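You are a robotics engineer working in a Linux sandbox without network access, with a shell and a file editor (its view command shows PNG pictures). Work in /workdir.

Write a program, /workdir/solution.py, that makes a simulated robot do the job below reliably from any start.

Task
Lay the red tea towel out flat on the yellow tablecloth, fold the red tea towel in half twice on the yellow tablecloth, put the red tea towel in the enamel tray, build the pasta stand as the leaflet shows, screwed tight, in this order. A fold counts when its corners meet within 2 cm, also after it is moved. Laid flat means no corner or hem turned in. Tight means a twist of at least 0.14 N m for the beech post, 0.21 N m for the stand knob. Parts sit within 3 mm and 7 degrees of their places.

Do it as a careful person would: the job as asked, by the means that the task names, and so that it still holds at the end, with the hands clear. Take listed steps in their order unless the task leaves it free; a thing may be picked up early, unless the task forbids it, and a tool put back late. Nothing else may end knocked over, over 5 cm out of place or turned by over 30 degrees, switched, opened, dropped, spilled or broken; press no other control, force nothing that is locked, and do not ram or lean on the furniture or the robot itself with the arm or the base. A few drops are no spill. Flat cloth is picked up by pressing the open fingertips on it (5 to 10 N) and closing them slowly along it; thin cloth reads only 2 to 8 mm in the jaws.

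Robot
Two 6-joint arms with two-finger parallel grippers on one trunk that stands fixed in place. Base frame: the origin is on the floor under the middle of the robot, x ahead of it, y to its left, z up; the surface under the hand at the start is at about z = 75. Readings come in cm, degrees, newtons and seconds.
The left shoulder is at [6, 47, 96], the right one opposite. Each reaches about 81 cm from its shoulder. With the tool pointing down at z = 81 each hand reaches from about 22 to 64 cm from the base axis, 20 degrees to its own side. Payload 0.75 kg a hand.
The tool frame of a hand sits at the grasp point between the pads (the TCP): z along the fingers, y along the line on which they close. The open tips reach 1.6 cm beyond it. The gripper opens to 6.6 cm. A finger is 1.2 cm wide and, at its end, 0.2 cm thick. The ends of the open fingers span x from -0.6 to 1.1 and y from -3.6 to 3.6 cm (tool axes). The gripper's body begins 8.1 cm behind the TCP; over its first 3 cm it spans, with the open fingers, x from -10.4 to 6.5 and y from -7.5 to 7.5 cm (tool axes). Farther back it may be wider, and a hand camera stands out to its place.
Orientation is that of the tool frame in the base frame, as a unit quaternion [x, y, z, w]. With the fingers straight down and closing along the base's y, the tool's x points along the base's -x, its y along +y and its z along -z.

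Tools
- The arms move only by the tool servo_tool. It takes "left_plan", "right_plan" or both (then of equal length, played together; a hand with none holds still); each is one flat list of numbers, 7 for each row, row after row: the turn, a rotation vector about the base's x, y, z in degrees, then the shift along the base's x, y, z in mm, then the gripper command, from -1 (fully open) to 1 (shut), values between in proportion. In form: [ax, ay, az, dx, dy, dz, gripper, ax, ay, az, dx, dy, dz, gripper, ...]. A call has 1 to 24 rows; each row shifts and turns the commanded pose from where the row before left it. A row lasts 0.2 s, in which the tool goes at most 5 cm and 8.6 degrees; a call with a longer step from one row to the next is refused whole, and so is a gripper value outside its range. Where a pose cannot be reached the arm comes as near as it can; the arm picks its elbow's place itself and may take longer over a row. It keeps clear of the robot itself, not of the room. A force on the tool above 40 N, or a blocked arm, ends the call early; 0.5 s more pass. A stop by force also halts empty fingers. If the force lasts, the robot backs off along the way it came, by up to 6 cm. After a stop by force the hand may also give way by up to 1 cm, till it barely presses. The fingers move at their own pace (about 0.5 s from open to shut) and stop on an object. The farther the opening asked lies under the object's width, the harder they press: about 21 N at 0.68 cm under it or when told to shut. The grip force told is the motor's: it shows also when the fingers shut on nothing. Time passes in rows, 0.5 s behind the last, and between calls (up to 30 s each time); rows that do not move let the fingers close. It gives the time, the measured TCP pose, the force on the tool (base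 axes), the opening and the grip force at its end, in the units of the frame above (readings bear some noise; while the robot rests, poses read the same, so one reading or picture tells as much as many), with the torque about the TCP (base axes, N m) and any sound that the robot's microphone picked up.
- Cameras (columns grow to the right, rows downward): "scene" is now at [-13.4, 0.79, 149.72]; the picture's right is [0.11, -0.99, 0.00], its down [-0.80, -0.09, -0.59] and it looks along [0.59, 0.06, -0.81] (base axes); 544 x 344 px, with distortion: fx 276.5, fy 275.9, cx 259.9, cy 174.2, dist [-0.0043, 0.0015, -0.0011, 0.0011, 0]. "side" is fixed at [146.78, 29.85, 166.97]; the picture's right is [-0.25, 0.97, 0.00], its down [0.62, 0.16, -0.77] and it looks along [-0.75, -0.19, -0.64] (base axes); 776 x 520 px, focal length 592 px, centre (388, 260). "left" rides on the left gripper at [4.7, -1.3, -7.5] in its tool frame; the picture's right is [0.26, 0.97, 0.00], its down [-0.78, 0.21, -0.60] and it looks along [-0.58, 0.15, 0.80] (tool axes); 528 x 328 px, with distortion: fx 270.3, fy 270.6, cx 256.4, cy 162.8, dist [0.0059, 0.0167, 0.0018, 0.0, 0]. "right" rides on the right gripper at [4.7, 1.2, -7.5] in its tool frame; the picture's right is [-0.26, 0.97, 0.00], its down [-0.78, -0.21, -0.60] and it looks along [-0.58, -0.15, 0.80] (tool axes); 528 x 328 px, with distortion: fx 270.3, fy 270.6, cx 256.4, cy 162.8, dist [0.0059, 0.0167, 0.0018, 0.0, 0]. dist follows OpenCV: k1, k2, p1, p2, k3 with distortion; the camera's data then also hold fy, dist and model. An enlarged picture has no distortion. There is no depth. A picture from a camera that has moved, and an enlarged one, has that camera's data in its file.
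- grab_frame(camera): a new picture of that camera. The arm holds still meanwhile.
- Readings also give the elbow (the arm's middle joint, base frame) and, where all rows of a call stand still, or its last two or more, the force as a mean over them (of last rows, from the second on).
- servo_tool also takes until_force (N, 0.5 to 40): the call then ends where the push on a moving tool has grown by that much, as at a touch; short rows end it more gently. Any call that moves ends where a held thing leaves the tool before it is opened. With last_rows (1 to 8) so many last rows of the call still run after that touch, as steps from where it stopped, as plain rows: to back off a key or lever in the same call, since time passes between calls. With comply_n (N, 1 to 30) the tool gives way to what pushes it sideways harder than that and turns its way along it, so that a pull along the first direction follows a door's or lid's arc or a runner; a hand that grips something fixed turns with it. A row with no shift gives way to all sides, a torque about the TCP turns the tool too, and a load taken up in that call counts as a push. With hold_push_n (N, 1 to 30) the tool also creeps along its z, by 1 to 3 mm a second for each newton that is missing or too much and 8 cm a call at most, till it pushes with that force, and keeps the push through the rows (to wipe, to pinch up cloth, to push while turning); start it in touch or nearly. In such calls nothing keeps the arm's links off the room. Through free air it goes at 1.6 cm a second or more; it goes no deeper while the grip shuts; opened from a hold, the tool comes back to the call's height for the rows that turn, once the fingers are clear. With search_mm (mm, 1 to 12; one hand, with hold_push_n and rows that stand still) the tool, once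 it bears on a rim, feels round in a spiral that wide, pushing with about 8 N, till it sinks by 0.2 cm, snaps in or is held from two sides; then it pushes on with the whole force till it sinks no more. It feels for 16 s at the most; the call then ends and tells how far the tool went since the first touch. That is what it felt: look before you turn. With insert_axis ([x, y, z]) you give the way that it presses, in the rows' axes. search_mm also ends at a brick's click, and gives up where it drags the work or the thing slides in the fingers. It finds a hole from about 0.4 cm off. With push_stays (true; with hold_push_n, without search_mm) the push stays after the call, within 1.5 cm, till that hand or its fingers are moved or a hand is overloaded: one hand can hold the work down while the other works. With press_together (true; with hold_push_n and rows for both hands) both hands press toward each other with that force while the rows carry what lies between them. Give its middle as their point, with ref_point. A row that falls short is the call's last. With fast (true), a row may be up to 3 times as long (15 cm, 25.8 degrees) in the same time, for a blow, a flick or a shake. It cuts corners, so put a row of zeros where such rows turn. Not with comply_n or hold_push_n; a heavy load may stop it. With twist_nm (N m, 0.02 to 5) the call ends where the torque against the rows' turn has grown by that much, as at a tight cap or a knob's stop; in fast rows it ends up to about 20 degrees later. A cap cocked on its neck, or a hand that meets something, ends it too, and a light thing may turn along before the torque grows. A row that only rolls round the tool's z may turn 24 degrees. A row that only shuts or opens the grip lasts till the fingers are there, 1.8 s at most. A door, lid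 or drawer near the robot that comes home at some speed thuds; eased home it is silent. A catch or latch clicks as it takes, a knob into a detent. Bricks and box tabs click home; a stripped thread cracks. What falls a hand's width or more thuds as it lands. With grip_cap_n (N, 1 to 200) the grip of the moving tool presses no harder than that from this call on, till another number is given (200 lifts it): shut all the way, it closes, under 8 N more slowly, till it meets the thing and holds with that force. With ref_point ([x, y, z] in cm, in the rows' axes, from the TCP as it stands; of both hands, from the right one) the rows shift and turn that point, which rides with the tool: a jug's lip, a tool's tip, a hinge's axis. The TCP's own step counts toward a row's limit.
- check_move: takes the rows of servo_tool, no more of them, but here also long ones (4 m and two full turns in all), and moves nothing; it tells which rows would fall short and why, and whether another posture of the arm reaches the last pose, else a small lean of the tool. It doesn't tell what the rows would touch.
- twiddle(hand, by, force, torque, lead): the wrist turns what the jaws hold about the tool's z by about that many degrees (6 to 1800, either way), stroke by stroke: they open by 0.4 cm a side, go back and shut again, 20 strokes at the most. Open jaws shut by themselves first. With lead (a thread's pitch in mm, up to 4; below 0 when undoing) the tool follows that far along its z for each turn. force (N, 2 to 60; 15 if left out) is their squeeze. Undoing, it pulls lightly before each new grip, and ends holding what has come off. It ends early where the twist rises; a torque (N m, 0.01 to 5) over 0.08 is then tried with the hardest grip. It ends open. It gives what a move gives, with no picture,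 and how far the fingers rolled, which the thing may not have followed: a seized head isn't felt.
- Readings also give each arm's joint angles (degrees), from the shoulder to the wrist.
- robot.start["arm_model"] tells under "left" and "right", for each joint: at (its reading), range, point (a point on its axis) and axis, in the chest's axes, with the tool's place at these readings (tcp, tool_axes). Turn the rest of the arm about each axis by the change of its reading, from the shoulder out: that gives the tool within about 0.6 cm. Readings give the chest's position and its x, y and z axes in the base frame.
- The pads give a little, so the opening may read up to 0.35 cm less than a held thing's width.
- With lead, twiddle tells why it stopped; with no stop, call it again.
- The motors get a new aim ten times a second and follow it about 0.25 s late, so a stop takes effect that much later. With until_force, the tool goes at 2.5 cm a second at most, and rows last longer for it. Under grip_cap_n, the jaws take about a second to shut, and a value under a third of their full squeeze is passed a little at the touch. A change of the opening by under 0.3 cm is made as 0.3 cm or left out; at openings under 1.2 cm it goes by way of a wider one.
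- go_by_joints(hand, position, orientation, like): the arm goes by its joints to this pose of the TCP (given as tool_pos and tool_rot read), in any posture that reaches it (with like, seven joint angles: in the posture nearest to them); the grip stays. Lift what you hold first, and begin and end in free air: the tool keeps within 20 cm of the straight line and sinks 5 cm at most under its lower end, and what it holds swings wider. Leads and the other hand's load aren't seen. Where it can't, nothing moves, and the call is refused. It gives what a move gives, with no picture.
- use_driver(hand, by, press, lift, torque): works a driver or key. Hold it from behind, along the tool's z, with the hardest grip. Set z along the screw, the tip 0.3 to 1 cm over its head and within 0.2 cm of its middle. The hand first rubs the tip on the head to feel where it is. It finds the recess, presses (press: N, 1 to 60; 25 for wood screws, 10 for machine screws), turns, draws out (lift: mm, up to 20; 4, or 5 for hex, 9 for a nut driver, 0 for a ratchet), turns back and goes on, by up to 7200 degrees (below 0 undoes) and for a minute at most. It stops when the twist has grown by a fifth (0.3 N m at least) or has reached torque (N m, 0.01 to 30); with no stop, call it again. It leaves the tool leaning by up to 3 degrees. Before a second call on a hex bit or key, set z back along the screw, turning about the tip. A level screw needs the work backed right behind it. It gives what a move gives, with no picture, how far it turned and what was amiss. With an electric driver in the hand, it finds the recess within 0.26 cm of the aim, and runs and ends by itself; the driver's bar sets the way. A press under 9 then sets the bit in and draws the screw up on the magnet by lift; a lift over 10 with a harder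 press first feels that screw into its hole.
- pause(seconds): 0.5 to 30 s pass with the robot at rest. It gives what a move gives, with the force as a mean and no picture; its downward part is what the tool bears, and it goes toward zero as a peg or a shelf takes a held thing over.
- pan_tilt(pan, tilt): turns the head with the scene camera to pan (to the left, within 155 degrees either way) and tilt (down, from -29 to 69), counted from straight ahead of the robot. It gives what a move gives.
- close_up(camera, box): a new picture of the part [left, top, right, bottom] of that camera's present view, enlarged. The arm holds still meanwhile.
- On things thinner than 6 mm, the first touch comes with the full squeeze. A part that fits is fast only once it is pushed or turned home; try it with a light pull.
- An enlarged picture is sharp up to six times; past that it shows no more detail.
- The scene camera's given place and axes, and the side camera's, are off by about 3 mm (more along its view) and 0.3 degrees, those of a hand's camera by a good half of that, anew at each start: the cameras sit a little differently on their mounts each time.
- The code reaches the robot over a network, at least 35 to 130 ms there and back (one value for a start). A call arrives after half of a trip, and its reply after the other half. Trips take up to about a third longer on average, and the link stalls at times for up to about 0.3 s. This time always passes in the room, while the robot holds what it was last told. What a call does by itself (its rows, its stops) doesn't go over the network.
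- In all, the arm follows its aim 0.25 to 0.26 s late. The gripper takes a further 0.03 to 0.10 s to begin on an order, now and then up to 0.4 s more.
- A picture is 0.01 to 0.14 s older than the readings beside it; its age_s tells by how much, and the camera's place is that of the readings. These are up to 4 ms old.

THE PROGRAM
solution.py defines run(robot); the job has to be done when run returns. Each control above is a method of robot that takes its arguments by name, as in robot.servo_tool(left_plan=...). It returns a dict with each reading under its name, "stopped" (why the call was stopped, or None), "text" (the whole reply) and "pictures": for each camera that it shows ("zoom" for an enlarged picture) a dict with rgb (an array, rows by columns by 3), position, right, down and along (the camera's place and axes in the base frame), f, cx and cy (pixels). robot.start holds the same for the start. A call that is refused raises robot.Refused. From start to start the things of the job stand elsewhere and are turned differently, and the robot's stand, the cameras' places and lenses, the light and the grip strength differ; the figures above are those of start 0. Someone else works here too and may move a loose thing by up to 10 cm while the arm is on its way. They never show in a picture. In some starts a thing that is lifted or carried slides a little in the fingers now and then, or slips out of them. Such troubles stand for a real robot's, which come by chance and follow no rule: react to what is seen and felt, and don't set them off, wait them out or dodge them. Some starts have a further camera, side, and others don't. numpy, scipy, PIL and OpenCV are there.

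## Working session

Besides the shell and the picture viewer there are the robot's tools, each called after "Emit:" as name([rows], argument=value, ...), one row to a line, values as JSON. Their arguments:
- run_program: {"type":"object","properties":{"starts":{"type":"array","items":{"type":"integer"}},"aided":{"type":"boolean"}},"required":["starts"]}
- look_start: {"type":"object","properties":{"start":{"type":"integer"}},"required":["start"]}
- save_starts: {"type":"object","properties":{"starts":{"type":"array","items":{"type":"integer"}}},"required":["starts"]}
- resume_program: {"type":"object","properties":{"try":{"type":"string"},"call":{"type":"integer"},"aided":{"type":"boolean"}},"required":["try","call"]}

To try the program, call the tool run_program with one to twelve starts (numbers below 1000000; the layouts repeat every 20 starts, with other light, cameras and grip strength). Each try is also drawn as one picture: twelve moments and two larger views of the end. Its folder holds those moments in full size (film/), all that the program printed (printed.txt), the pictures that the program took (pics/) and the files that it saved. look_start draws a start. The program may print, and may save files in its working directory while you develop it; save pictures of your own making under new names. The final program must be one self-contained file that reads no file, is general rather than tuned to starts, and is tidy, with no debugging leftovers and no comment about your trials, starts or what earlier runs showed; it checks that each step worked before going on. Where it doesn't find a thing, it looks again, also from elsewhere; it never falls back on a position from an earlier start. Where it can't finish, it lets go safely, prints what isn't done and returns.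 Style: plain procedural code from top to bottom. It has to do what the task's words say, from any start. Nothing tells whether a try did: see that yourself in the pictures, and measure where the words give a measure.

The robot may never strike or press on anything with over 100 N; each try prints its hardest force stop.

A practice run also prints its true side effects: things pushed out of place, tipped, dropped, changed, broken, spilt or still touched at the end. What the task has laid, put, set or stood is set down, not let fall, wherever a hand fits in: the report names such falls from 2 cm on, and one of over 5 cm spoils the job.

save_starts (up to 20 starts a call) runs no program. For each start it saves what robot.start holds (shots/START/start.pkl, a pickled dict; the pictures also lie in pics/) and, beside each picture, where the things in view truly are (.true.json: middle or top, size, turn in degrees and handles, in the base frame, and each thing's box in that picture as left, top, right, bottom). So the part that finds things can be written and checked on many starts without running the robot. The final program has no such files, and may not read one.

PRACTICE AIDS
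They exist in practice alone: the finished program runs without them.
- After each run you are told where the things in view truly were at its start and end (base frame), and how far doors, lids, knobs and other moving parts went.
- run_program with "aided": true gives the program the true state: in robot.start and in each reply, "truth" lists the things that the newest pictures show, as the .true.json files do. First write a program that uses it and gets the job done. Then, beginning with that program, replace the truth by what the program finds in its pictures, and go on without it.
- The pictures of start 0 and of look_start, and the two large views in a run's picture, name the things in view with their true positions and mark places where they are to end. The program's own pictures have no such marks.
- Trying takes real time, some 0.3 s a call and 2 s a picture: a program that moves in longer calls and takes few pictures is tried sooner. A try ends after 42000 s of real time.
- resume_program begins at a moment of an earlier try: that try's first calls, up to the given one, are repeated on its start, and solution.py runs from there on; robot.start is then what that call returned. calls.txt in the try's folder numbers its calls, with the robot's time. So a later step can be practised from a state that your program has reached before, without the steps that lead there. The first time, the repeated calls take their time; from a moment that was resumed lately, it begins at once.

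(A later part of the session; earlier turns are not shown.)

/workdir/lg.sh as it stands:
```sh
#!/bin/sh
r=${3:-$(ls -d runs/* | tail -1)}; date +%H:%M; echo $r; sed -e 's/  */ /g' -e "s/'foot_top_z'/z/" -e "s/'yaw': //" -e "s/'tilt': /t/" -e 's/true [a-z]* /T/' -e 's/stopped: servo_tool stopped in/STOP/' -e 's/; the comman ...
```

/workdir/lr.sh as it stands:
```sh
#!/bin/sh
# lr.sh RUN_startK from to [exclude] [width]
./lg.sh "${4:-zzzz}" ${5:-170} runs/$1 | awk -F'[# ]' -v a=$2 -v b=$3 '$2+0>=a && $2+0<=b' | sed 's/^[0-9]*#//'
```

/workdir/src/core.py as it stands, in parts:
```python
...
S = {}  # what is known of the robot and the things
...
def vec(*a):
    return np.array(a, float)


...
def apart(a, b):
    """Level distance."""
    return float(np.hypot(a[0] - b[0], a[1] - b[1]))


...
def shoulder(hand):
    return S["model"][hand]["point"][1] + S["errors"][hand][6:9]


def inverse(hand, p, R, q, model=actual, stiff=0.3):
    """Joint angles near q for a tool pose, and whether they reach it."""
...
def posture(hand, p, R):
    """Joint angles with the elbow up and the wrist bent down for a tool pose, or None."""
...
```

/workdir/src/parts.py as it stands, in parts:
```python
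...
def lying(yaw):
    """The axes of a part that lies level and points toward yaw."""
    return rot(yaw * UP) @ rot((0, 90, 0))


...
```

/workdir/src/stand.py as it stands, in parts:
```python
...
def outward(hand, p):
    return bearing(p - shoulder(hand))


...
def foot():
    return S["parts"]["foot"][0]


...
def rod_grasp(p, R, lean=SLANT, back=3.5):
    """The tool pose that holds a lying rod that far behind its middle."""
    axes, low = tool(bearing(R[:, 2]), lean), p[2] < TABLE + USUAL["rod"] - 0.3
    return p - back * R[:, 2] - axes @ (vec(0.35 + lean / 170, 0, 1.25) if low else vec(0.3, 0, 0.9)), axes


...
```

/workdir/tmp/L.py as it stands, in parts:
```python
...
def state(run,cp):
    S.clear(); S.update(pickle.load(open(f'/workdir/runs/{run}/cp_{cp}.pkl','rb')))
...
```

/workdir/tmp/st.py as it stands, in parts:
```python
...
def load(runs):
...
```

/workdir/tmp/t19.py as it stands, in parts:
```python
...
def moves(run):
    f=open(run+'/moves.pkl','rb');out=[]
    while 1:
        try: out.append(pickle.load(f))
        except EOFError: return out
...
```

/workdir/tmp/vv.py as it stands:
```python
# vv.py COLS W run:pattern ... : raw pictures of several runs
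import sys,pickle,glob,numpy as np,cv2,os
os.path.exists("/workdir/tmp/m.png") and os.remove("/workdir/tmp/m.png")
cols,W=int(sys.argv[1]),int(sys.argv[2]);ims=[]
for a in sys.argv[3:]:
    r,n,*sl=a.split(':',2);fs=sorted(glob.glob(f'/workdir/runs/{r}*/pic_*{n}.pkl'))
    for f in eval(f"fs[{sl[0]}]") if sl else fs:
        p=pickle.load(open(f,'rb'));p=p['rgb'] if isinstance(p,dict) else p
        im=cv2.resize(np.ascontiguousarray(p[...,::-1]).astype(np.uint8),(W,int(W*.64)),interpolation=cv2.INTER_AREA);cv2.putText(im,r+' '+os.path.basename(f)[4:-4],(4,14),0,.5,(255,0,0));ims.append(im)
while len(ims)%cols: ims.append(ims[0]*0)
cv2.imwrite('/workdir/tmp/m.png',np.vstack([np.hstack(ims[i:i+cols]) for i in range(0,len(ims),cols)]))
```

```bash
cd /workdir; ls runs/157_start272/pics | grep -E '^10(4|5|6|7)[0-9]_'; cat runs/157_start272/pics/1060_zoom.json | head -c 600; echo; tail -20 runs/157_start272/printed.txt | cut -c1-400; cat src/dev.py | head -70; python3 - <<'E'
import pickle
m=pickle.load(open('runs/157_start272/moves.pkl','rb')); print(type(m),len(m)); print(m[0] if isinstance(m,list) else list(m)[:3])
E
```

```text
1049_zoom.json
1049_zoom.png
1052_zoom.json
1052_zoom.png
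1053_zoom.json
1053_zoom.png
1063_zoom.json
1063_zoom.png
1066_zoom.json
1066_zoom.png
1067_zoom.json
1067_zoom.png
1076_zoom.json
1076_zoom.png
1078_zoom.json
1078_zoom.png

Trying again: a rod does not go into the hub.
Trying again: a rod does not go into the hub.
Trying again: a rod does not go into the hub.
Gave up building the pasta stand, because a rod is missing.
Not done: building the pasta stand.


import pickle, base64, zlib, traceback, time
np.set_printoptions(precision=2, suppress=True, linewidth=200)
T0 = time.time()
def log(*a):
    with open('log.txt', 'a') as f:
        print(f"[{S.get('reply', {}).get('time_s', 0):.0f}#{S.get('calls', 0)} {time.time()-T0:.0f}]", *[round(x, 2) if isinstance(x, float) else x for x in a], file=f)
def lean_copy(x):
    if isinstance(x, dict):
        return {k: lean_copy(v) for k, v in x.items() if k not in ('robot', 'pictures', 'truth') and not isinstance(k, tuple) and not (k == 'rgb' and 'eye' in x)}
    if isinstance(x, list): return [lean_copy(v) for v in x]
    return x
def checkpoint(name):
    pickle.dump(lean_copy(S), open(f'cp_{name}.pkl', 'wb')); log('checkpoint', name)
def dump(name, x):
    pickle.dump(x, open(name + '.pkl', 'wb'))
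LIMIT = 900
_call = call
def call(name, **args):
    if time.time() - T0 > LIMIT: checkpoint('limit'); raise RuntimeError('time limit')
    r = _call(name, **args)
    S['calls'] = S.get('calls', 0) + 1
    if 'truth' in r: S['truth'] = r['truth']
    if r.get('stopped'): log('  stopped:', name, str(r['stopped'])[:150])
    return r
def truth(name=None):
    t = S['truth']; t = t['things'] if isinstance(t, dict) else t
    return t if name is None else next((o for o in t if name in o['name']), None)
def resume(robot):
    if not STATE: return False
    S.clear(); S.update(pickle.loads(zlib.decompress(base64.b64decode(STATE)))); S['robot'] = robot
    S.setdefault('held', {}); S.setdefault('built', []); S.setdefault('filled', []); S.setdefault('strays', set()); S.setdefault('misled', {}); S.setdefault('aim', {h: forward(h, S['q'][h] + S['slack'][h])[1] for h in HANDS})
    return True
def keep(name, pic):
    dump(f"pic_{S['calls']:04d}_{name}", {k: v for k, v in pic.items() if not isinstance(k, tuple)})
    return pic
_look = look
def look(camera, *a, **k):
    return keep(camera, _look(camera, *a, **k))
_follow = follow
def follow(ways, *a, **k):
    before = {h: (S['q'][h].copy(), S['slack'][h].copy()) for h in ways}
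    r = _follow(ways, *a, **k)
    with open('moves.pkl', 'ab') as f:
        pickle.dump((S['calls'], before, {h: np.array(w) for h, w in ways.items()}, {h: (S['q'][h], S['slack'][h], S['force'][h], r[h + '_moment']) for h in ways}, k), f)
    return r
def text2(r):
    for l in r['text'].split('\n'):
        if any(k in l.lower() for k in ('sound', 'click', 'crack', 'thud', 'heard')): log('   |', l[:200])
def begin(robot, hands=HANDS):
    if resume(robot): return
    setup(robot); mount_cameras(robot.start); survey()
    log({k: v[0] for k, v in S['parts'].items()})
    for hand in hands:
        r = calibrate(hand, VIEWS[hand]); log(hand, len(r) // 6, S['errors'][hand], float(np.sqrt((r ** 2).mean())))
        park(hand)
    checkpoint('cal')
<class 'tuple'> 5
[1, {'left': (array([26.17443124, 10.40294578, 85.7128054 , -0.09556061, 84.78466921,
       26.11894912]), array([0., 0., 0., 0., 0., 0.])), 'right': (array([ 5.49724841e+01,  3.13028657e+01,  6.08283204e+01, -4.88958489e-03,
        8.86634784e+01,  5.49135047e+01]), array([0., 0., 0., 0., 0., 0.]))}, {'left': array([[ 2.06852613e+01,  6.82814853e+00,  8.88539148e+01,
        -8.40429082e-02,  8.51127989e+01,  2.25059609e+01],
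       [ 1.51960913e+01,  3.25335128e+00,  9.19950243e+01,
        -7.25252033e-02,  8.54409286e+01,  1.88929728e+01],
       [ 9.70692132e+00, -3.21445965e-01,  9.51361337e+01,
        -6.10074984e-02,  8.57690583e+01,  1.52799846e+01],
       [ 4.21775135e+00, -3.89624321e+00,  9.82772432e+01,
        -4.94897936e-02,  8.60971879e+01,  1.16669964e+01],
       [-1.27141862e+00, -7.47104046e+00,  1.01418353e+02,
        -3.79720887e-02,  8.64253176e+01,  8.05400824e+00],
       [-6.76058860e+00, -1.10458377e+01,  1.04559462e+02,
        -2.64543838e-02,  8.67534473e+01,  4.44102006e+00],
       [-1.22497586e+01, -1.46206350e+01,  1.07700572e+02,
        -1.49366790e-02,  8.70815770e+01,  8.28031888e-01],
       [-1.77389285e+01, -1.81954322e+01,  1.10841681e+02,
        -3.41897411e-03,  8.74097067e+01, -2.78495629e+00],
       [-1.77389285e+01, -1.81954322e+01,  1.10841681e+02,
        -3.41897411e-03,  8.74097067e+01, -2.78495629e+00],
       [-1.77389285e+01, -1.81954322e+01,  1.10841681e+02,
        -3.41897411e-03,  8.74097067e+01, -2.78495629e+00],
       [-1.77389285e+01, -1.81954322e+01,  1.10841681e+02,
        -3.41897411e-03,  8.74097067e+01, -2.78495629e+00],
       [-1.77389285e+01, -1.81954322e+01,  1.10841681e+02,
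        -3.41897411e-03,  8.74097067e+01, -2.78495629e+00],
       [-1.77389285e+01, -1.81954322e+01,  1.10841681e+02,
        -3.41897411e-03,  8.74097067e+01, -2.78495629e+00],
       [-1.77389285e+01, -1.81954322e+01,  1.10841681e+02,
        -3.41897411e-03,  8.74097067e+01, -2.78495629e+00]]), 'right': array([[ 4.97770181e+01,  2.77666336e+01,  6.44018991e+01,
        -4.32302997e-03,  8.85729680e+01,  5.07904013e+01],
       [ 4.45815522e+01,  2.42304016e+01,  6.79754778e+01,
        -3.75647506e-03,  8.84824576e+01,  4.66672980e+01],
       [ 3.93860863e+01,  2.06941695e+01,  7.15490565e+01,
        -3.18992015e-03,  8.83919471e+01,  4.25441946e+01],
       [ 3.41906204e+01,  1.71579375e+01,  7.51226352e+01,
        -2.62336523e-03,  8.83014367e+01,  3.84210913e+01],
       [ 2.89951544e+01,  1.36217055e+01,  7.86962139e+01,
        -2.05681032e-03,  8.82109263e+01,  3.42979879e+01],
       [ 2.37996885e+01,  1.00854734e+01,  8.22697926e+01,
        -1.49025540e-03,  8.81204159e+01,  3.01748845e+01],
       [ 1.86042226e+01,  6.54924137e+00,  8.58433714e+01,
        -9.23700490e-04,  8.80299055e+01,  2.60517812e+01],
       [ 1.34087567e+01,  3.01300933e+00,  8.94169501e+01,
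        -3.57145576e-04,  8.79393951e+01,  2.19286778e+01],
       [ 8.21329073e+00, -5.23222713e-01,  9.29905288e+01,
         2.09409338e-04,  8.78488847e+01,  1.78055744e+01],
       [ 3.01782481e+00, -4.05945475e+00,  9.65641075e+01,
         7.75964252e-04,  8.77583742e+01,  1.36824711e+01],
       [-2.17764112e+00, -7.59568680e+00,  1.00137686e+02,
         1.34251917e-03,  8.76678638e+01,  9.55936772e+00],
       [-7.37310704e+00, -1.11319188e+01,  1.03711265e+02,
         1.90907408e-03,  8.75773534e+01,  5.43626436e+00],
       [-1.25685730e+01, -1.46681509e+01,  1.07284844e+02,
         2.47562899e-03,  8.74868430e+01,  1.31316099e+00],
       [-1.77640389e+01, -1.82043829e+01,  1.10858422e+02,
         3.04218391e-03,  8.73963326e+01, -2.80994237e+00]])}]cat: runs/157_start272/pics/1060_zoom.json: No such file or directory
```

```bash
cd /workdir; grep -a -E 'checkpoint (foot|post)' runs/157_start274/log.txt; n=$(grep -a 'checkpoint foot' runs/157_start274/log.txt | sed -E 's/.*#([0-9]+) .*/\1/'); ./lr.sh 157_start274 $((n-8)) 2000 'zzz' 170 | head -75
```

```text
[666#381 1453] checkpoint foot
[745#456 1582] checkpoint post
373 down [0.06 -0.04 0.5] [0.1 2.2 4.6]
374 down [0.2 -0.01 0.38] [-3.4 5.2 10.9]
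375 down [0.22 -0. 0.38] [-10. 10.9 22.4]
376 down [0.23 -0.01 0.38] [-13.1 12.6 26.1]
377 down [0.36 -0.12 0.36] [-14.4 14. 28.7]
378 STOP row 2 (left hand): the force on the tool passed its limit at 40 N (the readings are from after the stop)
378 down [0.45 -0.16 0.36] [-2.5 2.6 8.9]
381 stand None [0.24 -0.11 0.18] 7.99 0.95 0.89
381 checkpoint foot
383 spot post [53.73 -5.33 77.7] [-1.31 0.42 -0.] [0. 0. 3.58] 0.64
389 take post [-0.02 0.05 -0.07] [-0.25 0.1 0.29] [-4.6 -3.23 2.09] 2.07
392 held post [-8.8 -22.85 11.3] by [2.61 -0.02 0.04] at [10.12 -0.02 0.61] axis [-1. -0. -0.01] tilt 48.61 0.78
395 held post [-8.7 -22.78 11.2] by [-0.01 -0.07 0.15] at [10.11 -0.08 0.75] axis [-1. 0. -0.01] tilt 48.42 0.76
406 stand None [0.01 0.01 0.1] 0.01 1.3 0.82
407 stand right [-0.24 0.1 0.36] 0.09 2.74 0.84
408 stand left [-0.34 0.57 0.04] 0.09 0.18 0.96
408 held post [0.09 0.07 4.83] by [0.05 -0.56 0.33] at [0.04 -0.6 19.22] axis [0.01 0.01 -1.] tilt 1.68 0.87
416 stand None [0.01 -0. 0.09] 0.1 1.3 0.86
417 stand right [-0.25 0.09 0.39] 0.18 2.31 0.74
418 stand left [-0.39 0.52 0.1] 0.18 0.27 0.78
418 held post [0.27 -0.05 3.39] by [-0.1 0.02 0.37] at [-0.05 -0.58 19.59] axis [0.01 0.01 -1.] tilt 0.88 0.86
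425 stand None [-0. -0. 0.09] 0.18 1.25 0.83
426 stand right [-0.24 0.09 0.4] 0.28 2.23 0.72
427 stand left [-0.39 0.53 0.15] 0.28 0.29 0.93
427 held post [0.07 -0.01 3.7] by [-0.03 0.02 -0.01] at [-0.09 -0.56 19.58] axis [0.01 0.01 -1.] tilt 0.2 0.85
429 stand None [-0. 0. 0.09] 0.28 1.27 0.85
430 stand right [-0.24 0.09 0.4] 0.37 2.25 0.73
431 stand left [-0.39 0.53 0.15] 0.37 0.29 0.91
431 held post [-0.01 0.06 3.6] by [-0.01 0.02 -0.01] at [-0.09 -0.54 19.57] axis [0.01 0.01 -1.] tilt 0.13 0.84
432 down left [41.1 19.8 96.3] t0.40 o2.05 F[2.5 -1.8 9.8] right [33.9 5.7 80.5] t-0.07 o6.55 F[0.3 1.5 2.]
433 stand None [-0. 0.01 0.09] 0.37 1.26 0.85
434 stand right [-0.23 0.08 0.4] 0.44 2.24 0.73
435 stand left [-0.4 0.51 0.11] 0.44 0.28 0.85
435 held post [-0.11 -0.09 3.3] by [-0.02 0.23 -0.02] at [-0.11 -0.31 19.56] axis [0.01 -0. -1.] tilt 0.69 0.86
435 Tpost [42.3 19.85 90.7] {139.0, t1, z: [78.8, 102.6]}
438 stand None [0. -0.01 0.09] 0.45 1.28 0.85
439 stand right [-0.24 0.1 0.39] 0.52 2.45 0.79
440 stand left [-0.4 0.55 0.14] 0.52 0.29 0.91
440 held post [-0.07 0.05 3.77] by [0.03 0.01 -0.03] at [-0.08 -0.3 19.52] axis [0.01 -0. -1.] tilt 0.81 0.87
447 stand None [-0. 0. 0.09] 0.53 1.3 0.84
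448 stand right [-0.24 0.08 0.39] 0.61 2.28 0.74
449 stand left [-0.4 0.52 0.13] 0.61 0.29 0.93
449 held post [0.06 0.03 3.9] by [-0.01 -0.01 0.03] at [-0.09 -0.3 19.55] axis [0.01 -0. -1.] tilt 0.53 0.87
450 down left [41.1 19.9 95.8] t0.23 o2.02 F[1.1 -0.7 2.] right [33.9 5.7 80.5] t-0.07 o6.55 F[0.6 0. 2.4]
451 stand None [0. -0. 0.08] 0.61 1.27 0.9
452 stand right [-0.24 0.09 0.37] 0.71 2.53 0.81
453 stand left [-0.41 0.51 0.15] 0.71 0.29 0.93
453 held post [0.03 0.19 2.9] by [-0.07 0.07 -0.01] at [-0.17 -0.23 19.54] axis [0.01 -0.01 -1.] tilt 0.61 0.85
453 Tpost [42.3 20.05 90.3] {139.0, t1, z: [78.4, 102.2]}
454 home left [41.1 19.9 95.7] t0.18 o2.02 F[1.7 -1.1 2.5] right [33.9 5.7 80.5] t-0.07 o6.55 F[0.9 0.9 1.6]
456 checkpoint post
459 stand None [-0.1 0.54 0.07] 9.72 1.66 0.63
460 stand left [-0.03 -0.13 0.13] 9.71 1.88 0.54
467 stand None [0.08 -0.15 0.04] 18.72 0.85 0.58
468 stand left [-0.11 0.09 0.14] 18.78 1.68 0.47
474 AGAIN the fingers miss the post
477 stand None [0. 0.02 0.07] 18.72 0.9 0.56
478 stand left [-0.16 0.07 0.14] 18.73 1.45 0.51
486 stand None [0.16 -0.02 0.05] 9.73 1.03 0.58
487 stand left [-0.12 0.02 0.15] 9.73 1.6 0.51
493 AGAIN the fingers miss the post
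496 stand None [0.12 -0.09 0.05] 9.74 0.86 0.56
497 stand left [-0.16 0.1 0.15] 9.76 1.51 0.51
505 stand None [0.18 -0.11 0.06] 18.76 0.84 0.57
506 stand left [-0.1 0.09 0.14] 18.81 1.62 0.51
514 FAILED the fingers miss the post
514 checkpoint failed
```

```bash
cd /workdir; ./lr.sh 157_start274 355 374 'zzz' 170; ls runs/157_start274 | grep -E 'pic_0(35|36|37|38|459|460|467|468)'; grep -a -h -E ' (take foot|moved left)' runs/157_*/log.txt | cut -c1-130;  python3 tmp/vv.py 3 520 157_start274:036?_* 157_start274:0381_* 157_start274:0407_* 157_start274:0459_* 157_start274:0460_* 157_start274:0467_* 157_start274:0468_*
```

```text
356 rim 0.19
356 tray (array([36.88, 44.48, 75.]), np.float64(1.2))
357 in tray [11.09 10.17 0.]
357 PASS ok
357 ERR PASS W2.2 01:0.5(0.5,0.0,-0.2) 03:1.9(-1.4,0.2,-1.2) 02:2.2(-0.1,0.0,-2.2)
359 rim 0.19
359 tray (array([36.88, 44.48, 75.]), np.float64(1.2))
359 checkpoint towel
359 ERR END W2.2 01:0.5(0.5,0.0,-0.2) 03:1.9(-1.4,0.2,-1.2) 02:2.2(-0.1,0.0,-2.2)
363 spot foot [49.73 3.23 75.9] [0.15 0.1 -0.] [0. 0. -0.] 0.72
369 take foot [-0.58 -0.03 -0.4] [-0.43 -0.82 -0.03] [-3.45 3.43 16.96] 0.71
370 moved left [40. 20.7 79.2] t0.06 o0.71 F[5.6 -4.4 -10.2] right [30.9 -54.9 103.8] t-0.18 o0.0 F[5. -0.9 0.6]
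373 down [0.06 -0.04 0.5] [0.1 2.2 4.6]
374 down [0.2 -0.01 0.38] [-3.4 5.2 10.9]
pic_0354_left.pkl
pic_0356_scene.pkl
pic_0357_scene.pkl
pic_0358_end_s.pkl
pic_0359_scene.pkl
pic_0361_scene.pkl
pic_0363_left.pkl
pic_0381_scene.pkl
pic_0383_right.pkl
pic_0459_scene.pkl
pic_0460_left.pkl
pic_0467_scene.pkl
pic_0468_left.pkl
[742#434 1600] take foot [-0.11  0.06 -0.06] [ 0.15 -0.05  0.14] [ 1.4  -2.46  6.69] 0.7
[746#435 1618]     moved left [42.4 20.1 80.5] t-0.04 o0.7 F[  5.5  -4.  -10.8] right [ 30.2 -54.8 103.7] t0.03 o0.0 F[ 3.6 -0.5  
[652#375 1332] take foot [ 0.03 -0.06  0.04] [ 0.4   0.42 -0.61] [-2.95  3.79  1.99] 0.71
[657#376 1346]     moved left [41.2 20.6 80.5] t-0.28 o0.71 F[  7.1  -4.5 -10.4] right [ 29.7 -54.3 103.7] t-0.10 o0.0 F[ 5.1 -1. 
[698#382 1443] take foot [-0.12  0.03 -0.08] [-0.18 -0.26  0.24] [-4.65  4.48  4.11] 0.7
[703#383 1458]     moved left [40.6 20.2 80.3] t0.25 o0.7 F[  4.9  -3.2 -10.6] right [ 30.2 -54.6 104.2] t-0.36 o0.0 F[ 5.2 -1.4  
[640#368 1316] take foot [ 0.   -0.02 -0.03] [ 0.17 -0.31 -0.11] [-2.72  3.72  1.53] 0.72
[645#369 1329]     moved left [42.6 20.4 80.5] t0.28 o0.72 F[  5.3  -4.8 -10.4] right [ 30.8 -54.3 104. ] t-0.11 o0.0 F[ 4.4 -0.7 
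[651#368 1333] take foot [-0.01 -0.01 -0.05] [-0.16 -0.32 -0.28] [-7.27  6.15  2.71] 0.72
[657#370 1351]     moved left [41.4 20.1 79.4] t0.15 o0.72 F[  3.4  -4.4 -12.3] right [ 31.5 -54.7 104.4] t-0.23 o0.0 F[ 0.1 -0.1 
[739#413 1549] take foot [ 0.    0.04 -0.  ] [-0.09  0.   -0.24] [-3.73  2.75  2.22] 0.7
[744#414 1561]     moved left [42.4 20.1 80.7] t0.11 o0.7 F[  5.2  -4.2 -10.5] right [ 30.9 -55.1 104.3] t-0.06 o0.0 F[ 3.7 -1.5  
[648#369 1316] take foot [-0.08 -0.07 -0.08] [ 0.28 -0.15  0.4 ] [-1.39  0.18  5.  ] 0.71
[653#370 1328]     moved left [41.1 20.2 80.1] t0.34 o0.71 F[  6.4  -5.5 -10.8] right [ 30.3 -55.3 104.3] t-0.25 o0.0 F[ 3.7 -1.6 
[649#369 1409] take foot [-0.58 -0.03 -0.4 ] [-0.43 -0.82 -0.03] [-3.45  3.43 16.96] 0.71
[654#370 1426]     moved left [40.  20.7 79.2] t0.06 o0.71 F[  5.6  -4.4 -10.2] right [ 30.9 -54.9 103.8] t-0.18 o0.0 F[ 5.  -0.9 
[802#461 1705] take foot [-0.02 -0.07  0.03] [0.3  0.07 0.23] [-1.12  0.43  3.  ] 0.7
[807#462 1718]     moved left [41.1 19.9 80.3] t0.67 o0.7 F[  4.8  -5.3 -11.4] right [ 29.8 -54.7 103.4] t-0.31 o0.0 F[ 4.3 -1.2  
[731#410 1545] take foot [-0.06 -0.01  0.05] [-0.21 -0.31 -0.15] [-5.67  4.35  0.44] 0.71
[735#411 1558]     moved left [42.3 20.2 80.2] t0.07 o0.71 F[  5.4  -4.5 -11.3] right [ 31.3 -54.9 104. ] t-0.06 o0.0 F[ 4.4 -0.4 
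[636#364 1367] take foot [-0.24 -0.05 -0.11] [-0.01 -0.52 -0.27] [ 1.74 -2.07  8.2 ] 0.72
[642#365 1383]     moved left [42.1 19.7 80.4] t0.34 o0.72 F[  6.   -5.  -11.8] right [ 30.5 -55.2 103.8] t-0.27 o0.0 F[ 5.1 -0.7 
[810#457 1781] take foot [-0.02  0.06 -0.07] [-0.28 -0.11 -0.13] [-8.48  7.79  2.72] 0.73
[814#458 1794]     moved left [41.  20.2 80.3] t-0.12 o0.73 F[  5.6  -5.4 -11. ] right [ 30.2 -54.9 104.2] t-0.06 o0.0 F[ 6.3 -1.7
```

View /workdir/tmp/m.png

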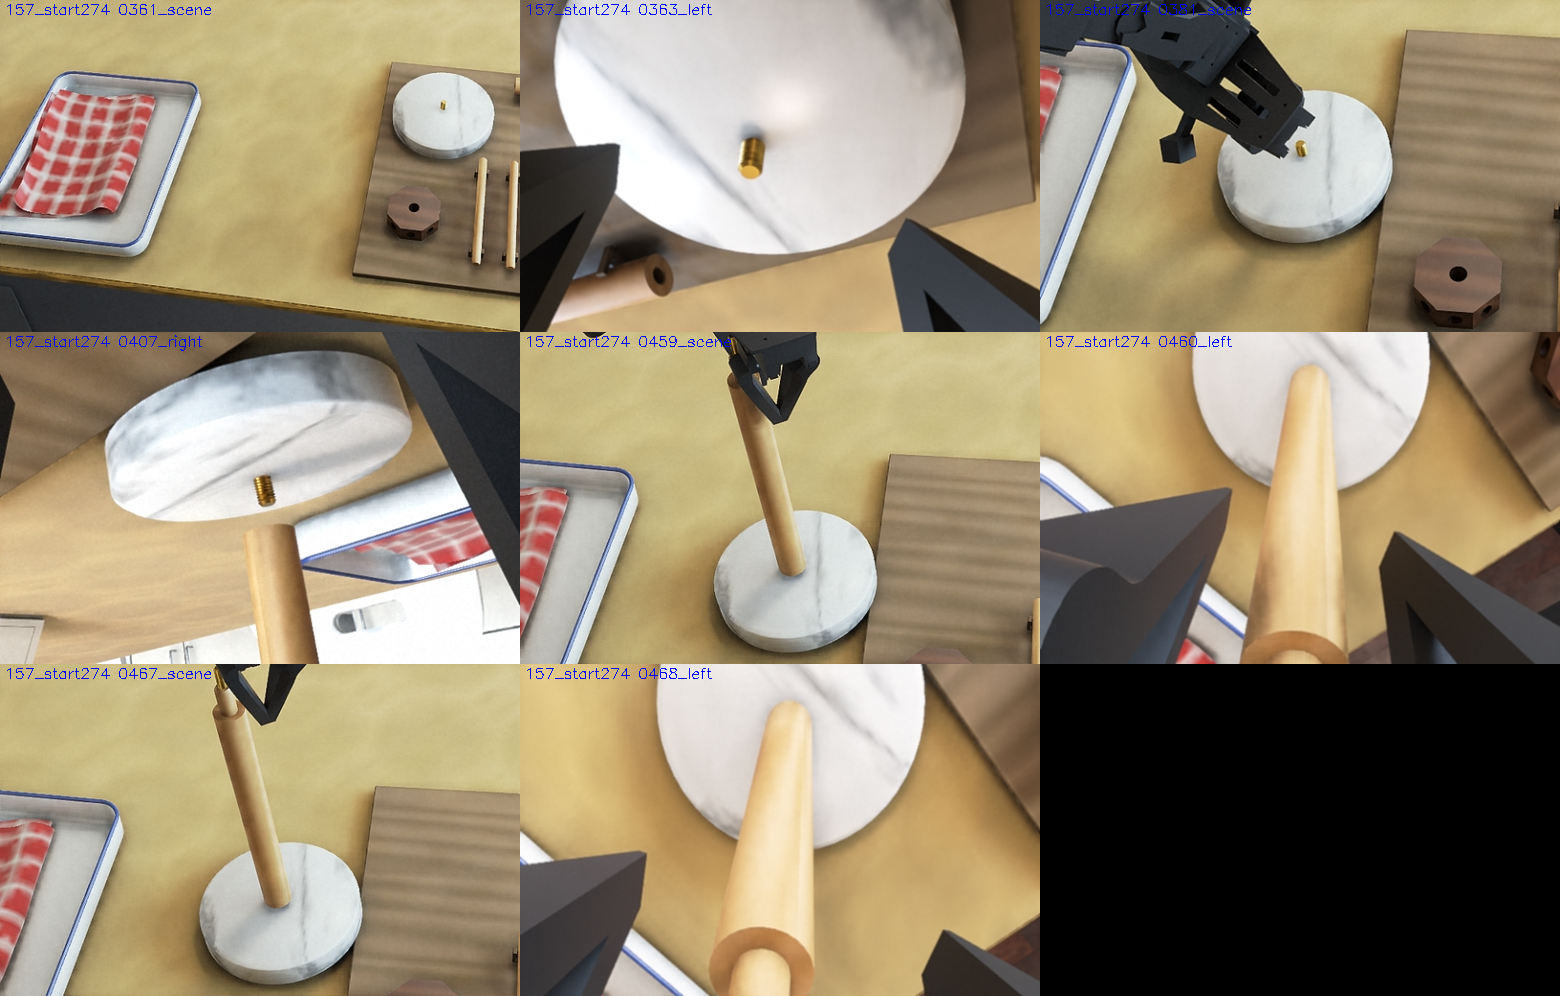

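```bash
cd /workdir; n=$(grep -a 'checkpoint washer' runs/157_start275/log.txt | sed -E 's/.*#([0-9]+) .*/\1/'); ./lr.sh 157_start275 $n 2000 'zzz' 170 | head -24; echo; grep -a -E 'AGAIN' runs/157_start276/log.txt | cut -c1-100;  n=$(grep -a -m1 'rod has slipped' runs/157_start276/log.txt | sed -E 's/.*#([0-9]+) .*/\1/'); ./lr.sh 157_start276 $((n-22)) $((n+150)) 'stand|by rods|see_rods|feed|lifted|lowered|roll' 170 | head -60
```

```text
727 stand None [0.06 -0.02 -0.25] 39.55 0.12 0.96
727 seated washer [-0.03 0.07 -0.01] 0.94
727 checkpoint washer
729 spot knob [47.83 -21.15 75.9] [-0.66 0.21 -0.] [-0. 0. -0.] 0.96
735 take knob [0. 0.04 -0.02] [-0.19 0.76 0.23] [-3.96 -2.54 1.11] 2.84
736 STOP row 16 (right hand): the held thing left the tool
736 AGAIN an arm was stopped on its way
776 AGAIN the knob is not found
815 AGAIN the knob is not found
854 AGAIN the knob is not found
891 AGAIN the knob is not found
930 FAILED the knob is not found
930 checkpoint failed

[177#100 296] AGAIN the towel slipped from a hand
[1039#635 1955] AGAIN the fingers miss the knob
[1413#903 2666] AGAIN a rod has slipped in the fingers
[1452#930 2767] AGAIN a rod has slipped in the fingers
[1489#955 2859] AGAIN a rod has slipped in the fingers
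[1527#983 2956] AGAIN a rod has slipped in the fingers
[1570#1013 3059] AGAIN a rod has slipped in the fingers
[1609#1040 3146] AGAIN a rod has slipped in the fingers
[1648#1065 3228] AGAIN a rod has slipped in the fingers
[1668#1079 3265] AGAIN an arm was stopped on its way
[1899#1273 3778] AGAIN a rod has slipped in the fingers
882 lifted left [42.7 19.8 101.5] t0.16 o2.78 F[-7.1 6.3 -12.7] right [34.7 4.3 102.4] t1.45 o3.45 F[3.5 7.6 0.8]
883 roll -89.16 -88.69 [-0.06, -0.02, 0.02] [-5.1 3.9 -11.1] [42.99 19.99 103.18] [-0.33 -0.45 0.] 2.78
885 lowered left [43. 19.5 101.1] t0.19 o2.78 F[1.4 -2.8 8.3] right [34.7 4.3 102.4] t1.45 o3.45 F[4.2 6.2 0.6]
886 stand None [0.18 -0.45 -0.04] 151.98 0.32 0.86
886 by rods 151.98 151.5 1.36 0.09
886 stand None [0. -0. -0.04] 151.96 0.32 0.86
886 see_rods [1. -0.31 -1. -0. 1. -0. 0.19 -0.] [0. 1.35 0.6 -0.25 -0.45 -0.6 -0.15 -0.45]
888 spot rod 2 [36. -13.54 77.1] [-0.41 0.5 -0.] [0. -0. 0.68] 0.99
891 take rod 2 [0.06 0.04 0.08] [-0.04 0.01 0.35] [-1.82 -2.63 2.65] 0.85
893 held rod 2 [-6.47 -12.38 23.67] by [-1.49 -0.1 -0.22] at [-3.49 -0.1 2.69] axis [-0.39 0. 0.92] tilt 115.68 0.31
903 AGAIN a rod has slipped in the fingers
906 stand None [-0.09 0.06 -0.12] 152.28 0.09 0.91
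907 stand left [-0.1 -0. -0.03] 152.74 0.18 0.85
911 stand None [0.07 -0.01 -0.08] 152.16 0.1 0.87
911 by rods 152.16 151.5 1.44 0.1
911 stand None [0. 0. -0.08] 152.06 0.09 0.87
911 see_rods [1. -0.38 -1. -0. 1. -0. 0.36 -0.] [0.05 1.25 1.6 1.15 -0.25 -0.6 -0.15 1.1]
913 spot rod 2 [50.22 2.5 76.4] [0.59 0.11 -0.7] [0. -0. 0.1] 0.96
917 take rod 2 [-0.1 -0.06 0.02] [0.16 -0.37 -0.01] [-4.5 -4.97 1.78] 0.85
919 held rod 2 [-6.89 -13.43 24.05] by [-0.12 0.02 0.1] at [-1.8 0.02 2.15] axis [-0.94 0. 0.35] tilt 67.13 0.9
930 AGAIN a rod has slipped in the fingers
933 stand None [0.01 0.01 -0.1] 152.28 0.09 0.9
934 stand left [-0.07 0.02 -0.06] 152.77 0.14 0.82
937 stand None [0.05 -0.03 -0.08] 152.09 0.09 0.86
937 by rods 152.09 151.5 1.45 0.11
937 stand None [0. 0. -0.08] 152.01 0.09 0.86
937 see_rods [1. -0.15 -1. -0. 1. -0. 0.36 -0.] [0.05 1.25 -0.6 1.35 -0.25 -0.6 -0.15 1.65]
939 spot rod 2 [49.86 1.99 76.4] [0.51 0.01 -0.7] [0. -0. 0.06] 0.95
942 take rod 2 [0.12 -0.03 -0.06] [-0.08 0.04 0.] [-6.18 -6.79 1.58] 0.85
944 held rod 2 [-6.43 -12.78 24.32] by [-0.1 0.01 0.07] at [-2.73 0.01 2.47] axis [-0.94 0. 0.35] tilt 67.38 0.93
955 AGAIN a rod has slipped in the fingers
958 stand None [0.02 0.01 -0.1] 152.27 0.08 0.9
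959 stand left [-0.09 0.02 -0.05] 152.79 0.14 0.84
962 stand None [0.05 -0.04 -0.09] 152.11 0.11 0.87
962 by rods 152.11 151.5 1.44 0.1
962 stand None [0. -0. -0.09] 151.98 0.1 0.87
962 see_rods [1. -0.15 -1. -0. 1. -0. 0.18 -0.] [0.05 1.25 1.55 1.65 -0.25 -0.6 -0.1 0.]
964 spot rod 2 [50.55 2.74 76.4] [0.59 0.08 -0.7] [0. -0. 0.09] 0.94
968 take rod 2 [0.12 -0.04 -0.04] [0.12 0.05 -0.15] [-5.88 -8.21 4.44] 0.85
970 held rod 2 [-6.97 -12.86 23.72] by [0.08 0. -0.01] at [-2.58 0. 2.37] axis [-0.94 -0. 0.35] tilt 67.68 0.92
983 AGAIN a rod has slipped in the fingers
986 stand None [0.04 0.02 -0.1] 152.88 0.08 0.89
987 stand left [-0.06 0.01 -0.05] 153.43 0.14 0.83
992 stand None [0.1 0.01 -0.07] 152.96 0.15 0.84
992 by rods 152.96 151.5 1.48 0.11
992 stand None [0.01 0. -0.07] 152.83 0.15 0.84
992 see_rods [1. -0.31 -1. -0. 1. -0. 0.36 -0.] [0.05 1.3 1.3 1.2 -0.2 -0.6 -0.2 0.25]
994 spot rod 2 [50.34 2.86 76.4] [0.58 0.08 -0.7] [0. -0. -0.21] 0.98
1000 take rod 2 [-0.09 -0.03 0.06] [0.42 -0.22 -0.06] [0.18 -1.82 4.1] 0.87
1002 held rod 2 [-7.14 -13.77 23.7] by [-0.15 0.01 0.06] at [-1.84 0.01 2.08] axis [-0.94 0. 0.35] tilt 68.3 0.9
1013 AGAIN a rod has slipped in the fingers
1016 stand None [-0.03 -0.02 -0.12] 152.86 0.08 0.9
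1017 stand left [-0.09 0.02 -0.05] 153.46 0.12 0.82
1021 stand None [0.07 -0.03 -0.09] 152.9 0.09 0.86
1021 by rods 152.9 151.5 1.45 0.11
1021 stand None [0. -0. -0.09] 152.77 0.09 0.86
1021 see_rods [1. -0.38 -1. -0. 1. -0. 0.64 -0.] [0.05 1.2 0.9 0.25 -0.2 -0.6 -0.15 0.5]
1023 spot rod 2 [49.8 1.96 76.4] [0.54 0.04 -0.7] [0. -0. 0.08] 0.97
1027 take rod 2 [-0.09 -0. 0.03] [0.31 -0.04 -0.03] [-5.9 -6.38 2.13] 0.85
1029 held rod 2 [-6.51 -13.09 24.18] by [-0.1 0.01 0.03] at [-2.38 0.01 2.28] axis [-0.94 -0. 0.34] tilt 67.22 0.86
```

```bash
cd /workdir; cat tmp/L.py | head -30; grep -n "def posture" -A32 src/core.py; cd tmp; python3 - <<'E'
from L import *
state('157_start276','rod4')
print(foot(), S['spare'], shoulder('right'))
p=vec(50.2,2.5,76.4); yaw=outward('right',p)
for z in (76.4,77.1):
  p[2]=z
  for lean in (43,20):
    at,axes=rod_grasp(p,lying(yaw),lean,2.5)
    print(z,lean,at,(at+axes@vec(6,0,-9)),apart(at-15*axes[:,2],foot()),posture('right',at,axes))
E
```

```text
import sys,pickle,glob,numpy as np,cv2
sys.path.append('/workdir/tmp'); import u
ns=u.lib('core','vision','parts','cloth','towel','stand'); ns['log']=lambda *a:None
np.set_printoptions(precision=2,suppress=True,linewidth=200)
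globals().update({k:v for k,v in ns.items() if not k.startswith('__')})
def state(run,cp):
    S.clear(); S.update(pickle.load(open(f'/workdir/runs/{run}/cp_{cp}.pkl','rb')))
def picture(run,name):
    return pickle.load(open(sorted(glob.glob(f'/workdir/runs/{run}/pic_{name}*.pkl'))[0],'rb'))
150:def posture(hand, p, R):
151-    """Joint angles with the elbow up and the wrist bent down for a tool pose, or None."""
152-    m = S["model"][hand]
153-    way = bearing(p - 20 * R[:, 2] - shoulder(hand))
154-    base = m["at"][0] + wrap(way - bearing(m["point"][4] - m["point"][1])) * np.sign(m["axis"][0][2])
155-    seeds = [vec(base, 25, 70, 0, 70, roll) for roll in range(-150, 151, 30)]
156-    q, reached = inverse(hand, p, R, min(seeds, key=lambda s: norm(rotvec(forward(hand, s)[1] @ R.T))))
157-    return q if reached and q[2] > 24 and q[4] > 12 and abs(q[3]) < 110 else None
158-
159-
160-def setup(robot):
161-    start = robot.start
162-    S.clear()
163-    S.update(robot=robot, model={}, errors={}, mount={}, lens={}, q={}, slack={}, grip={}, opening={}, force={}, sights={}, held={},
164-             built=[], filled=[], strays=set(), misled={})
165-    origin, axes = vec(*start["chest position"]), np.array(start["chest axes"], float).T
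166-    for hand in HANDS:
167-        m = start["arm_model"][hand]
168-        S["model"][hand] = dict(
169-            at=vec(*m["at"])[JOINTS], range=np.array(m["range"])[JOINTS],
170-            point=np.array(m["point"])[JOINTS] @ axes.T + origin, axis=unit(np.array(m["axis"])[JOINTS] @ axes.T),
171-            tcp=axes @ m["tcp"] + origin, axes=Rotation.from_matrix(axes @ np.array(m["tool_axes"]).T).as_matrix())
172-        S["errors"][hand], S["slack"][hand], S["sights"][hand] = np.zeros(14), np.zeros(6), []
173-        S["grip"][hand] = start[hand + "_opening"]
174-    note(start)
175-    S["aim"] = {hand: forward(hand, S["q"][hand])[1] for hand in HANDS}
176-
177-
178-def note(reply):
179-    """Keeps the readings of a reply; the joint angles are sharpened by the finer tool readings."""
180-    for hand in HANDS:
181-        if hand + "_tool_pos" in reply:
182-            q = vec(*reply[hand + "_joint angles"])[JOINTS]
[42.97 20.17 75.  ] [50.51  2.84 75.9 ] [  6.65 -47.16  95.94]
76.4 43 [48.28  0.31 77.73] [41.34 -7.6  80.22] 27.587783236971887 None
76.4 20 [48.56  0.63 77.73] [42.81 -5.92 84.14] 23.501137984606764 [49.13 57.99 52.05 -0.41 48.87  0.79]
77.1 43 [48.29  0.32 77.96] [41.35 -7.59 80.45] 27.574324936716017 None
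77.1 20 [48.53  0.6  78.05] [42.79 -5.95 84.45] 23.527133186427204 [49.13 57.58 52.23 -0.41 49.09  0.79]
```

```bash
cd /workdir/tmp; python3 - <<'E'
from L import *
state('157_start276','rod4')
for x,y in ((50.2,2.5),(51,5),(49,0),(45,-5),(50,-10),(36,-13.5),(36,-29)):
  p=vec(x,y,76.4); yaw=outward('right',p)
  for dy in (0,-20,-40):
    at,axes=rod_grasp(p,lying(yaw+dy),43,2.5)
    print(x,y,dy,inverse('right',at,axes,vec(49,45,70,0,30,0)))
E
grep -n "def travel" -A42 ../src/core.py
```

```text
50.2 2.5 0 (array([49.16, 48.46, 80.95,  0.67,  6.53, -0.29]), True)
50.2 2.5 -20 (array([ 55.54,  50.51,  76.5 , -54.93,  20.64,  73.27]), True)
50.2 2.5 -40 (array([ 60.42,  57.09,  62.56, -51.86,  41.64,  85.87]), True)
51 5 0 (array([50.03, 52.4 , 72.54,  0.17, 10.98,  0.22]), True)
51 5 -20 (array([ 56.13,  54.73,  67.57, -46.29,  23.5 ,  63.71]), True)
51 5 -40 (array([ 60.82,  62.61,  51.06, -47.21,  45.26,  79.06]), True)
49 0 0 (array([48.49, 44.59, 89.3 ,  2.58,  2.07, -2.21]), True)
49 0 -20 (array([ 55.22,  46.43,  85.24, -65.8 ,  18.51,  85.11]), True)
49 0 -40 (array([ 60.32,  52.16,  72.95, -56.88,  38.8 ,  92.95]), True)
45 -5 0 (array([ 48.12,  36.68, 106.84,  -2.3 ,  -7.55,   2.66]), True)
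45 -5 -20 (array([ 55.88,  38.21, 103.27, -93.89,  17.3 , 115.52]), True)
45 -5 -40 (array([ 61.6 ,  42.81,  93.01, -68.79,  34.85, 109.35]), True)
50 -10 0 (array([ 41.01,  36.83, 106.57,  -2.14,  -7.4 ,   2.46]), True)
50 -10 -20 (array([ 48.75,  38.37, 103.  , -93.48,  17.31, 115.04]), True)
50 -10 -40 (array([ 54.46,  42.99,  92.72, -68.64,  34.91, 109.1 ]), True)
36 -13.5 0 (array([ 49.34,  25.1 , 135.28,  -1.2 , -24.39,   1.55]), True)
36 -13.5 -20 (array([  60.32,   26.25,  131.97, -128.87,   25.12,  156.04]), True)
36 -13.5 -40 (array([ 67.71,  29.7 , 123.  , -89.02,  34.13, 138.95]), True)
36 -29 0 (array([ 32.18,  19.59, 155.91,  -0.91, -39.4 ,   1.18]), True)
36 -29 -20 (array([  48.75,   20.12,  152.32, -138.7 ,   35.9 ,  172.  ]), False)
36 -29 -40 (array([ 58.11,  22.4 , 143.27, -98.86,  37.6 , 160.05]), True)
352:def travel(goals, height=0.0, step=4.5, opening=None, **options):
353-    """Takes the tools through free air, at height or above, to their poses, {hand: (p, R)}."""
354-    openings = None if opening is None else dict.fromkeys(goals, opening)
355-    reply = together({hand: route(hand, p, R, height, step) for hand, (p, R) in goals.items()}, openings, **options)
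356-    need(not reply["stopped"], "an arm was stopped on its way")
357-
358-
359-def rise(hands, height, step=4.0, **options):
360-    return together({hand: column(hand, S["q"][hand], height, step) for hand in hands}, **options)
361-
362-
363-def settle(hand, p, R, within=0.06, point=ORIGIN, tries=6, along=ORIGIN):
364-    """Brings the tool, and most exactly its point (tool axes), to the pose against the joints' friction; errors along matter less."""
365-    scale = LEVEL - 0.75 * np.outer(along, along)
366-    for _ in range(tries):
367-        here, axes, J = actual(hand, S["q"][hand])
368-        off, turned = p + R @ point - here - axes @ point, rotvec(R @ axes.T)
369-        if norm(scale @ off) < within and norm(turned) < 0.6 + 3 * within:
370-            return True
371-        if norm(off) > 0.8 or norm(turned) > 2:
372-            move(hand, p, R, step=0.8)
373-            continue
374-        J = np.vstack([scale @ (J[:3] + np.radians(np.cross(J[3:].T, axes @ point)).T), 0.06 * J[3:]])
375-        wanted, best = np.r_[scale @ off, 0.06 * turned], None
376-        for choice in range(1, 64):
377-            used = np.array([choice >> j & 1 for j in range(6)], bool)
378-            step = np.zeros(6)
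379-            step[used] = np.linalg.lstsq(J[:, used], wanted, rcond=None)[0]
380-            doubt = 0.04 + np.maximum(0.14 - abs(step), 0) + 0.08 * abs(np.sign(step) * PLAY - S["slack"][hand])
381-            cost = norm(J @ step - wanted) ** 2 + norm(doubt * used * np.linalg.norm(J, axis=0)) ** 2
382-            if best is None or cost < best[0]:
383-                best = cost, step
384-        follow({hand: [S["q"][hand] + best[1]]})
385-    return False
386-
387-
388-def reach(goals, within=0.4, step=3.0, **options):
389-    """Moves straight to the poses, {hand: (p, R)}, and moves on if the soft joints leave a tool short of its pose."""
390-    for _ in range(3):
391-        reply = follow(lines({hand: [goal] for hand, goal in goals.items()}, step), **options)
392-        goals = {hand: goal for hand, goal in goals.items() if norm(pose(hand)[0] - goal[0]) > within}
393-        if reply["stopped"] or not goals:
394-            break
```

```bash
cd /workdir; sed -n 281,351p src/core.py; sed -n 395,403p src/core.py; sed -n 418,460p src/core.py
```

```text
        for hand, (p, R, by, turn) in legs.items():
            for k in range(1, n + 1):
                q, reached = inverse(hand, p + by * k / n, rot(turn * k / n) @ R, ways[hand][-1])
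                if not reached and norm(actual(hand, q)[0] - p - by * k / n) > 0.7:
                    raise Failed(f"the {hand} arm does not reach {np.round(p + by).tolist()}")
                ways[hand].append(q)
    return {hand: way[1:] for hand, way in ways.items()}


def carry(paths, step=2.5, least=0.08, **options):
    """Takes what the hands hold along their paths, and tells whether they still hold it."""
    ways = lines(paths, step)
    for _ in range(4):
        stopped = follow(ways, **options)["stopped"]
        if not stopped or min(S["opening"][hand] for hand in ways) < least:
            break
        done = int(np.argmin(sum(np.linalg.norm(np.array(way) - S["q"][hand], axis=1) for hand, way in ways.items())))
        ways = {hand: way[min(done + 1, len(way) - 1):] for hand, way in ways.items()}
    return min(S["opening"][hand] for hand in ways) >= least


def straight(hand, poses, step=3.0):
    return lines({hand: poses}, step)[hand]


def move(hand, p, R=None, step=3.0, opening=None, **options):
    R = pose(hand)[1] if R is None else R
    return follow({hand: straight(hand, [(np.array(p, float), R)], step)}, None if opening is None else {hand: opening}, **options)


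def shift(hand, by, **options):
    return move(hand, pose(hand)[0] + by, **options)


def drawn_in(hand, p, R, spare=1.0):
    """The point p, drawn level toward the shoulder as far as it takes to reach it."""
    arm = p - 20 * R[:, 2] - shoulder(hand)
    room = np.sqrt((REACH - spare) ** 2 - arm[2] ** 2)
    return p - at_height(arm, 0) * max(0, 1 - room / apart(arm, ORIGIN))


def column(hand, q, height, step):
    """Joint angles that take the tool straight up from where it is at q to height."""
    p, R, _ = actual(hand, q)
    way = [q]
    for z in np.linspace(p[2], height, int(max(height - p[2], 0) / step + 0.9) + 1)[1:]:
        way.append(inverse(hand, drawn_in(hand, at_height(p, z), R), R, way[-1])[0])
    return way


def route(hand, p, R, height, step):
    """Joint angles that take the tool up to height, across by the joints, and down to the pose."""
    goal = posture(hand, np.array(p, float), R)
    if goal is None:
        raise Failed(f"the {hand} arm does not reach {np.round(p).tolist()}")
    way, down = column(hand, S["q"][hand], height, step), column(hand, goal, height, step)[::-1]
    q0, a, b = way[-1], actual(hand, way[-1])[0], actual(hand, down[0])[0]
    n = int(max(1.2 * norm(b - a) / step, abs(down[0] - q0).max() / (2 * step))) + 1
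    for k in range(1, n + 1):
        q = q0 + (down[0] - q0) * k / n
        here, axes, _ = actual(hand, q)
        way.append(inverse(hand, at_height(here, max(here[2], a[2] + (b[2] - a[2]) * k / n)), axes, q)[0])
    return way[1:] + down[1:]


def together(ways, openings=None, **options):
    """Follows ways of unequal length."""
    n = max(map(len, ways.values()))
    return follow({hand: way + way[-1:] * (n - len(way)) for hand, way in ways.items()}, openings, **options)


    return reply


def pushed(hand, way):
    """Notes that the joints are loaded by a push of the tool along way."""
    torque = actual(hand, S["q"][hand])[2][:3].T @ unit(way)
    S["slack"][hand] = PLAY * np.clip(torque / 0.1, -1, 1)
```

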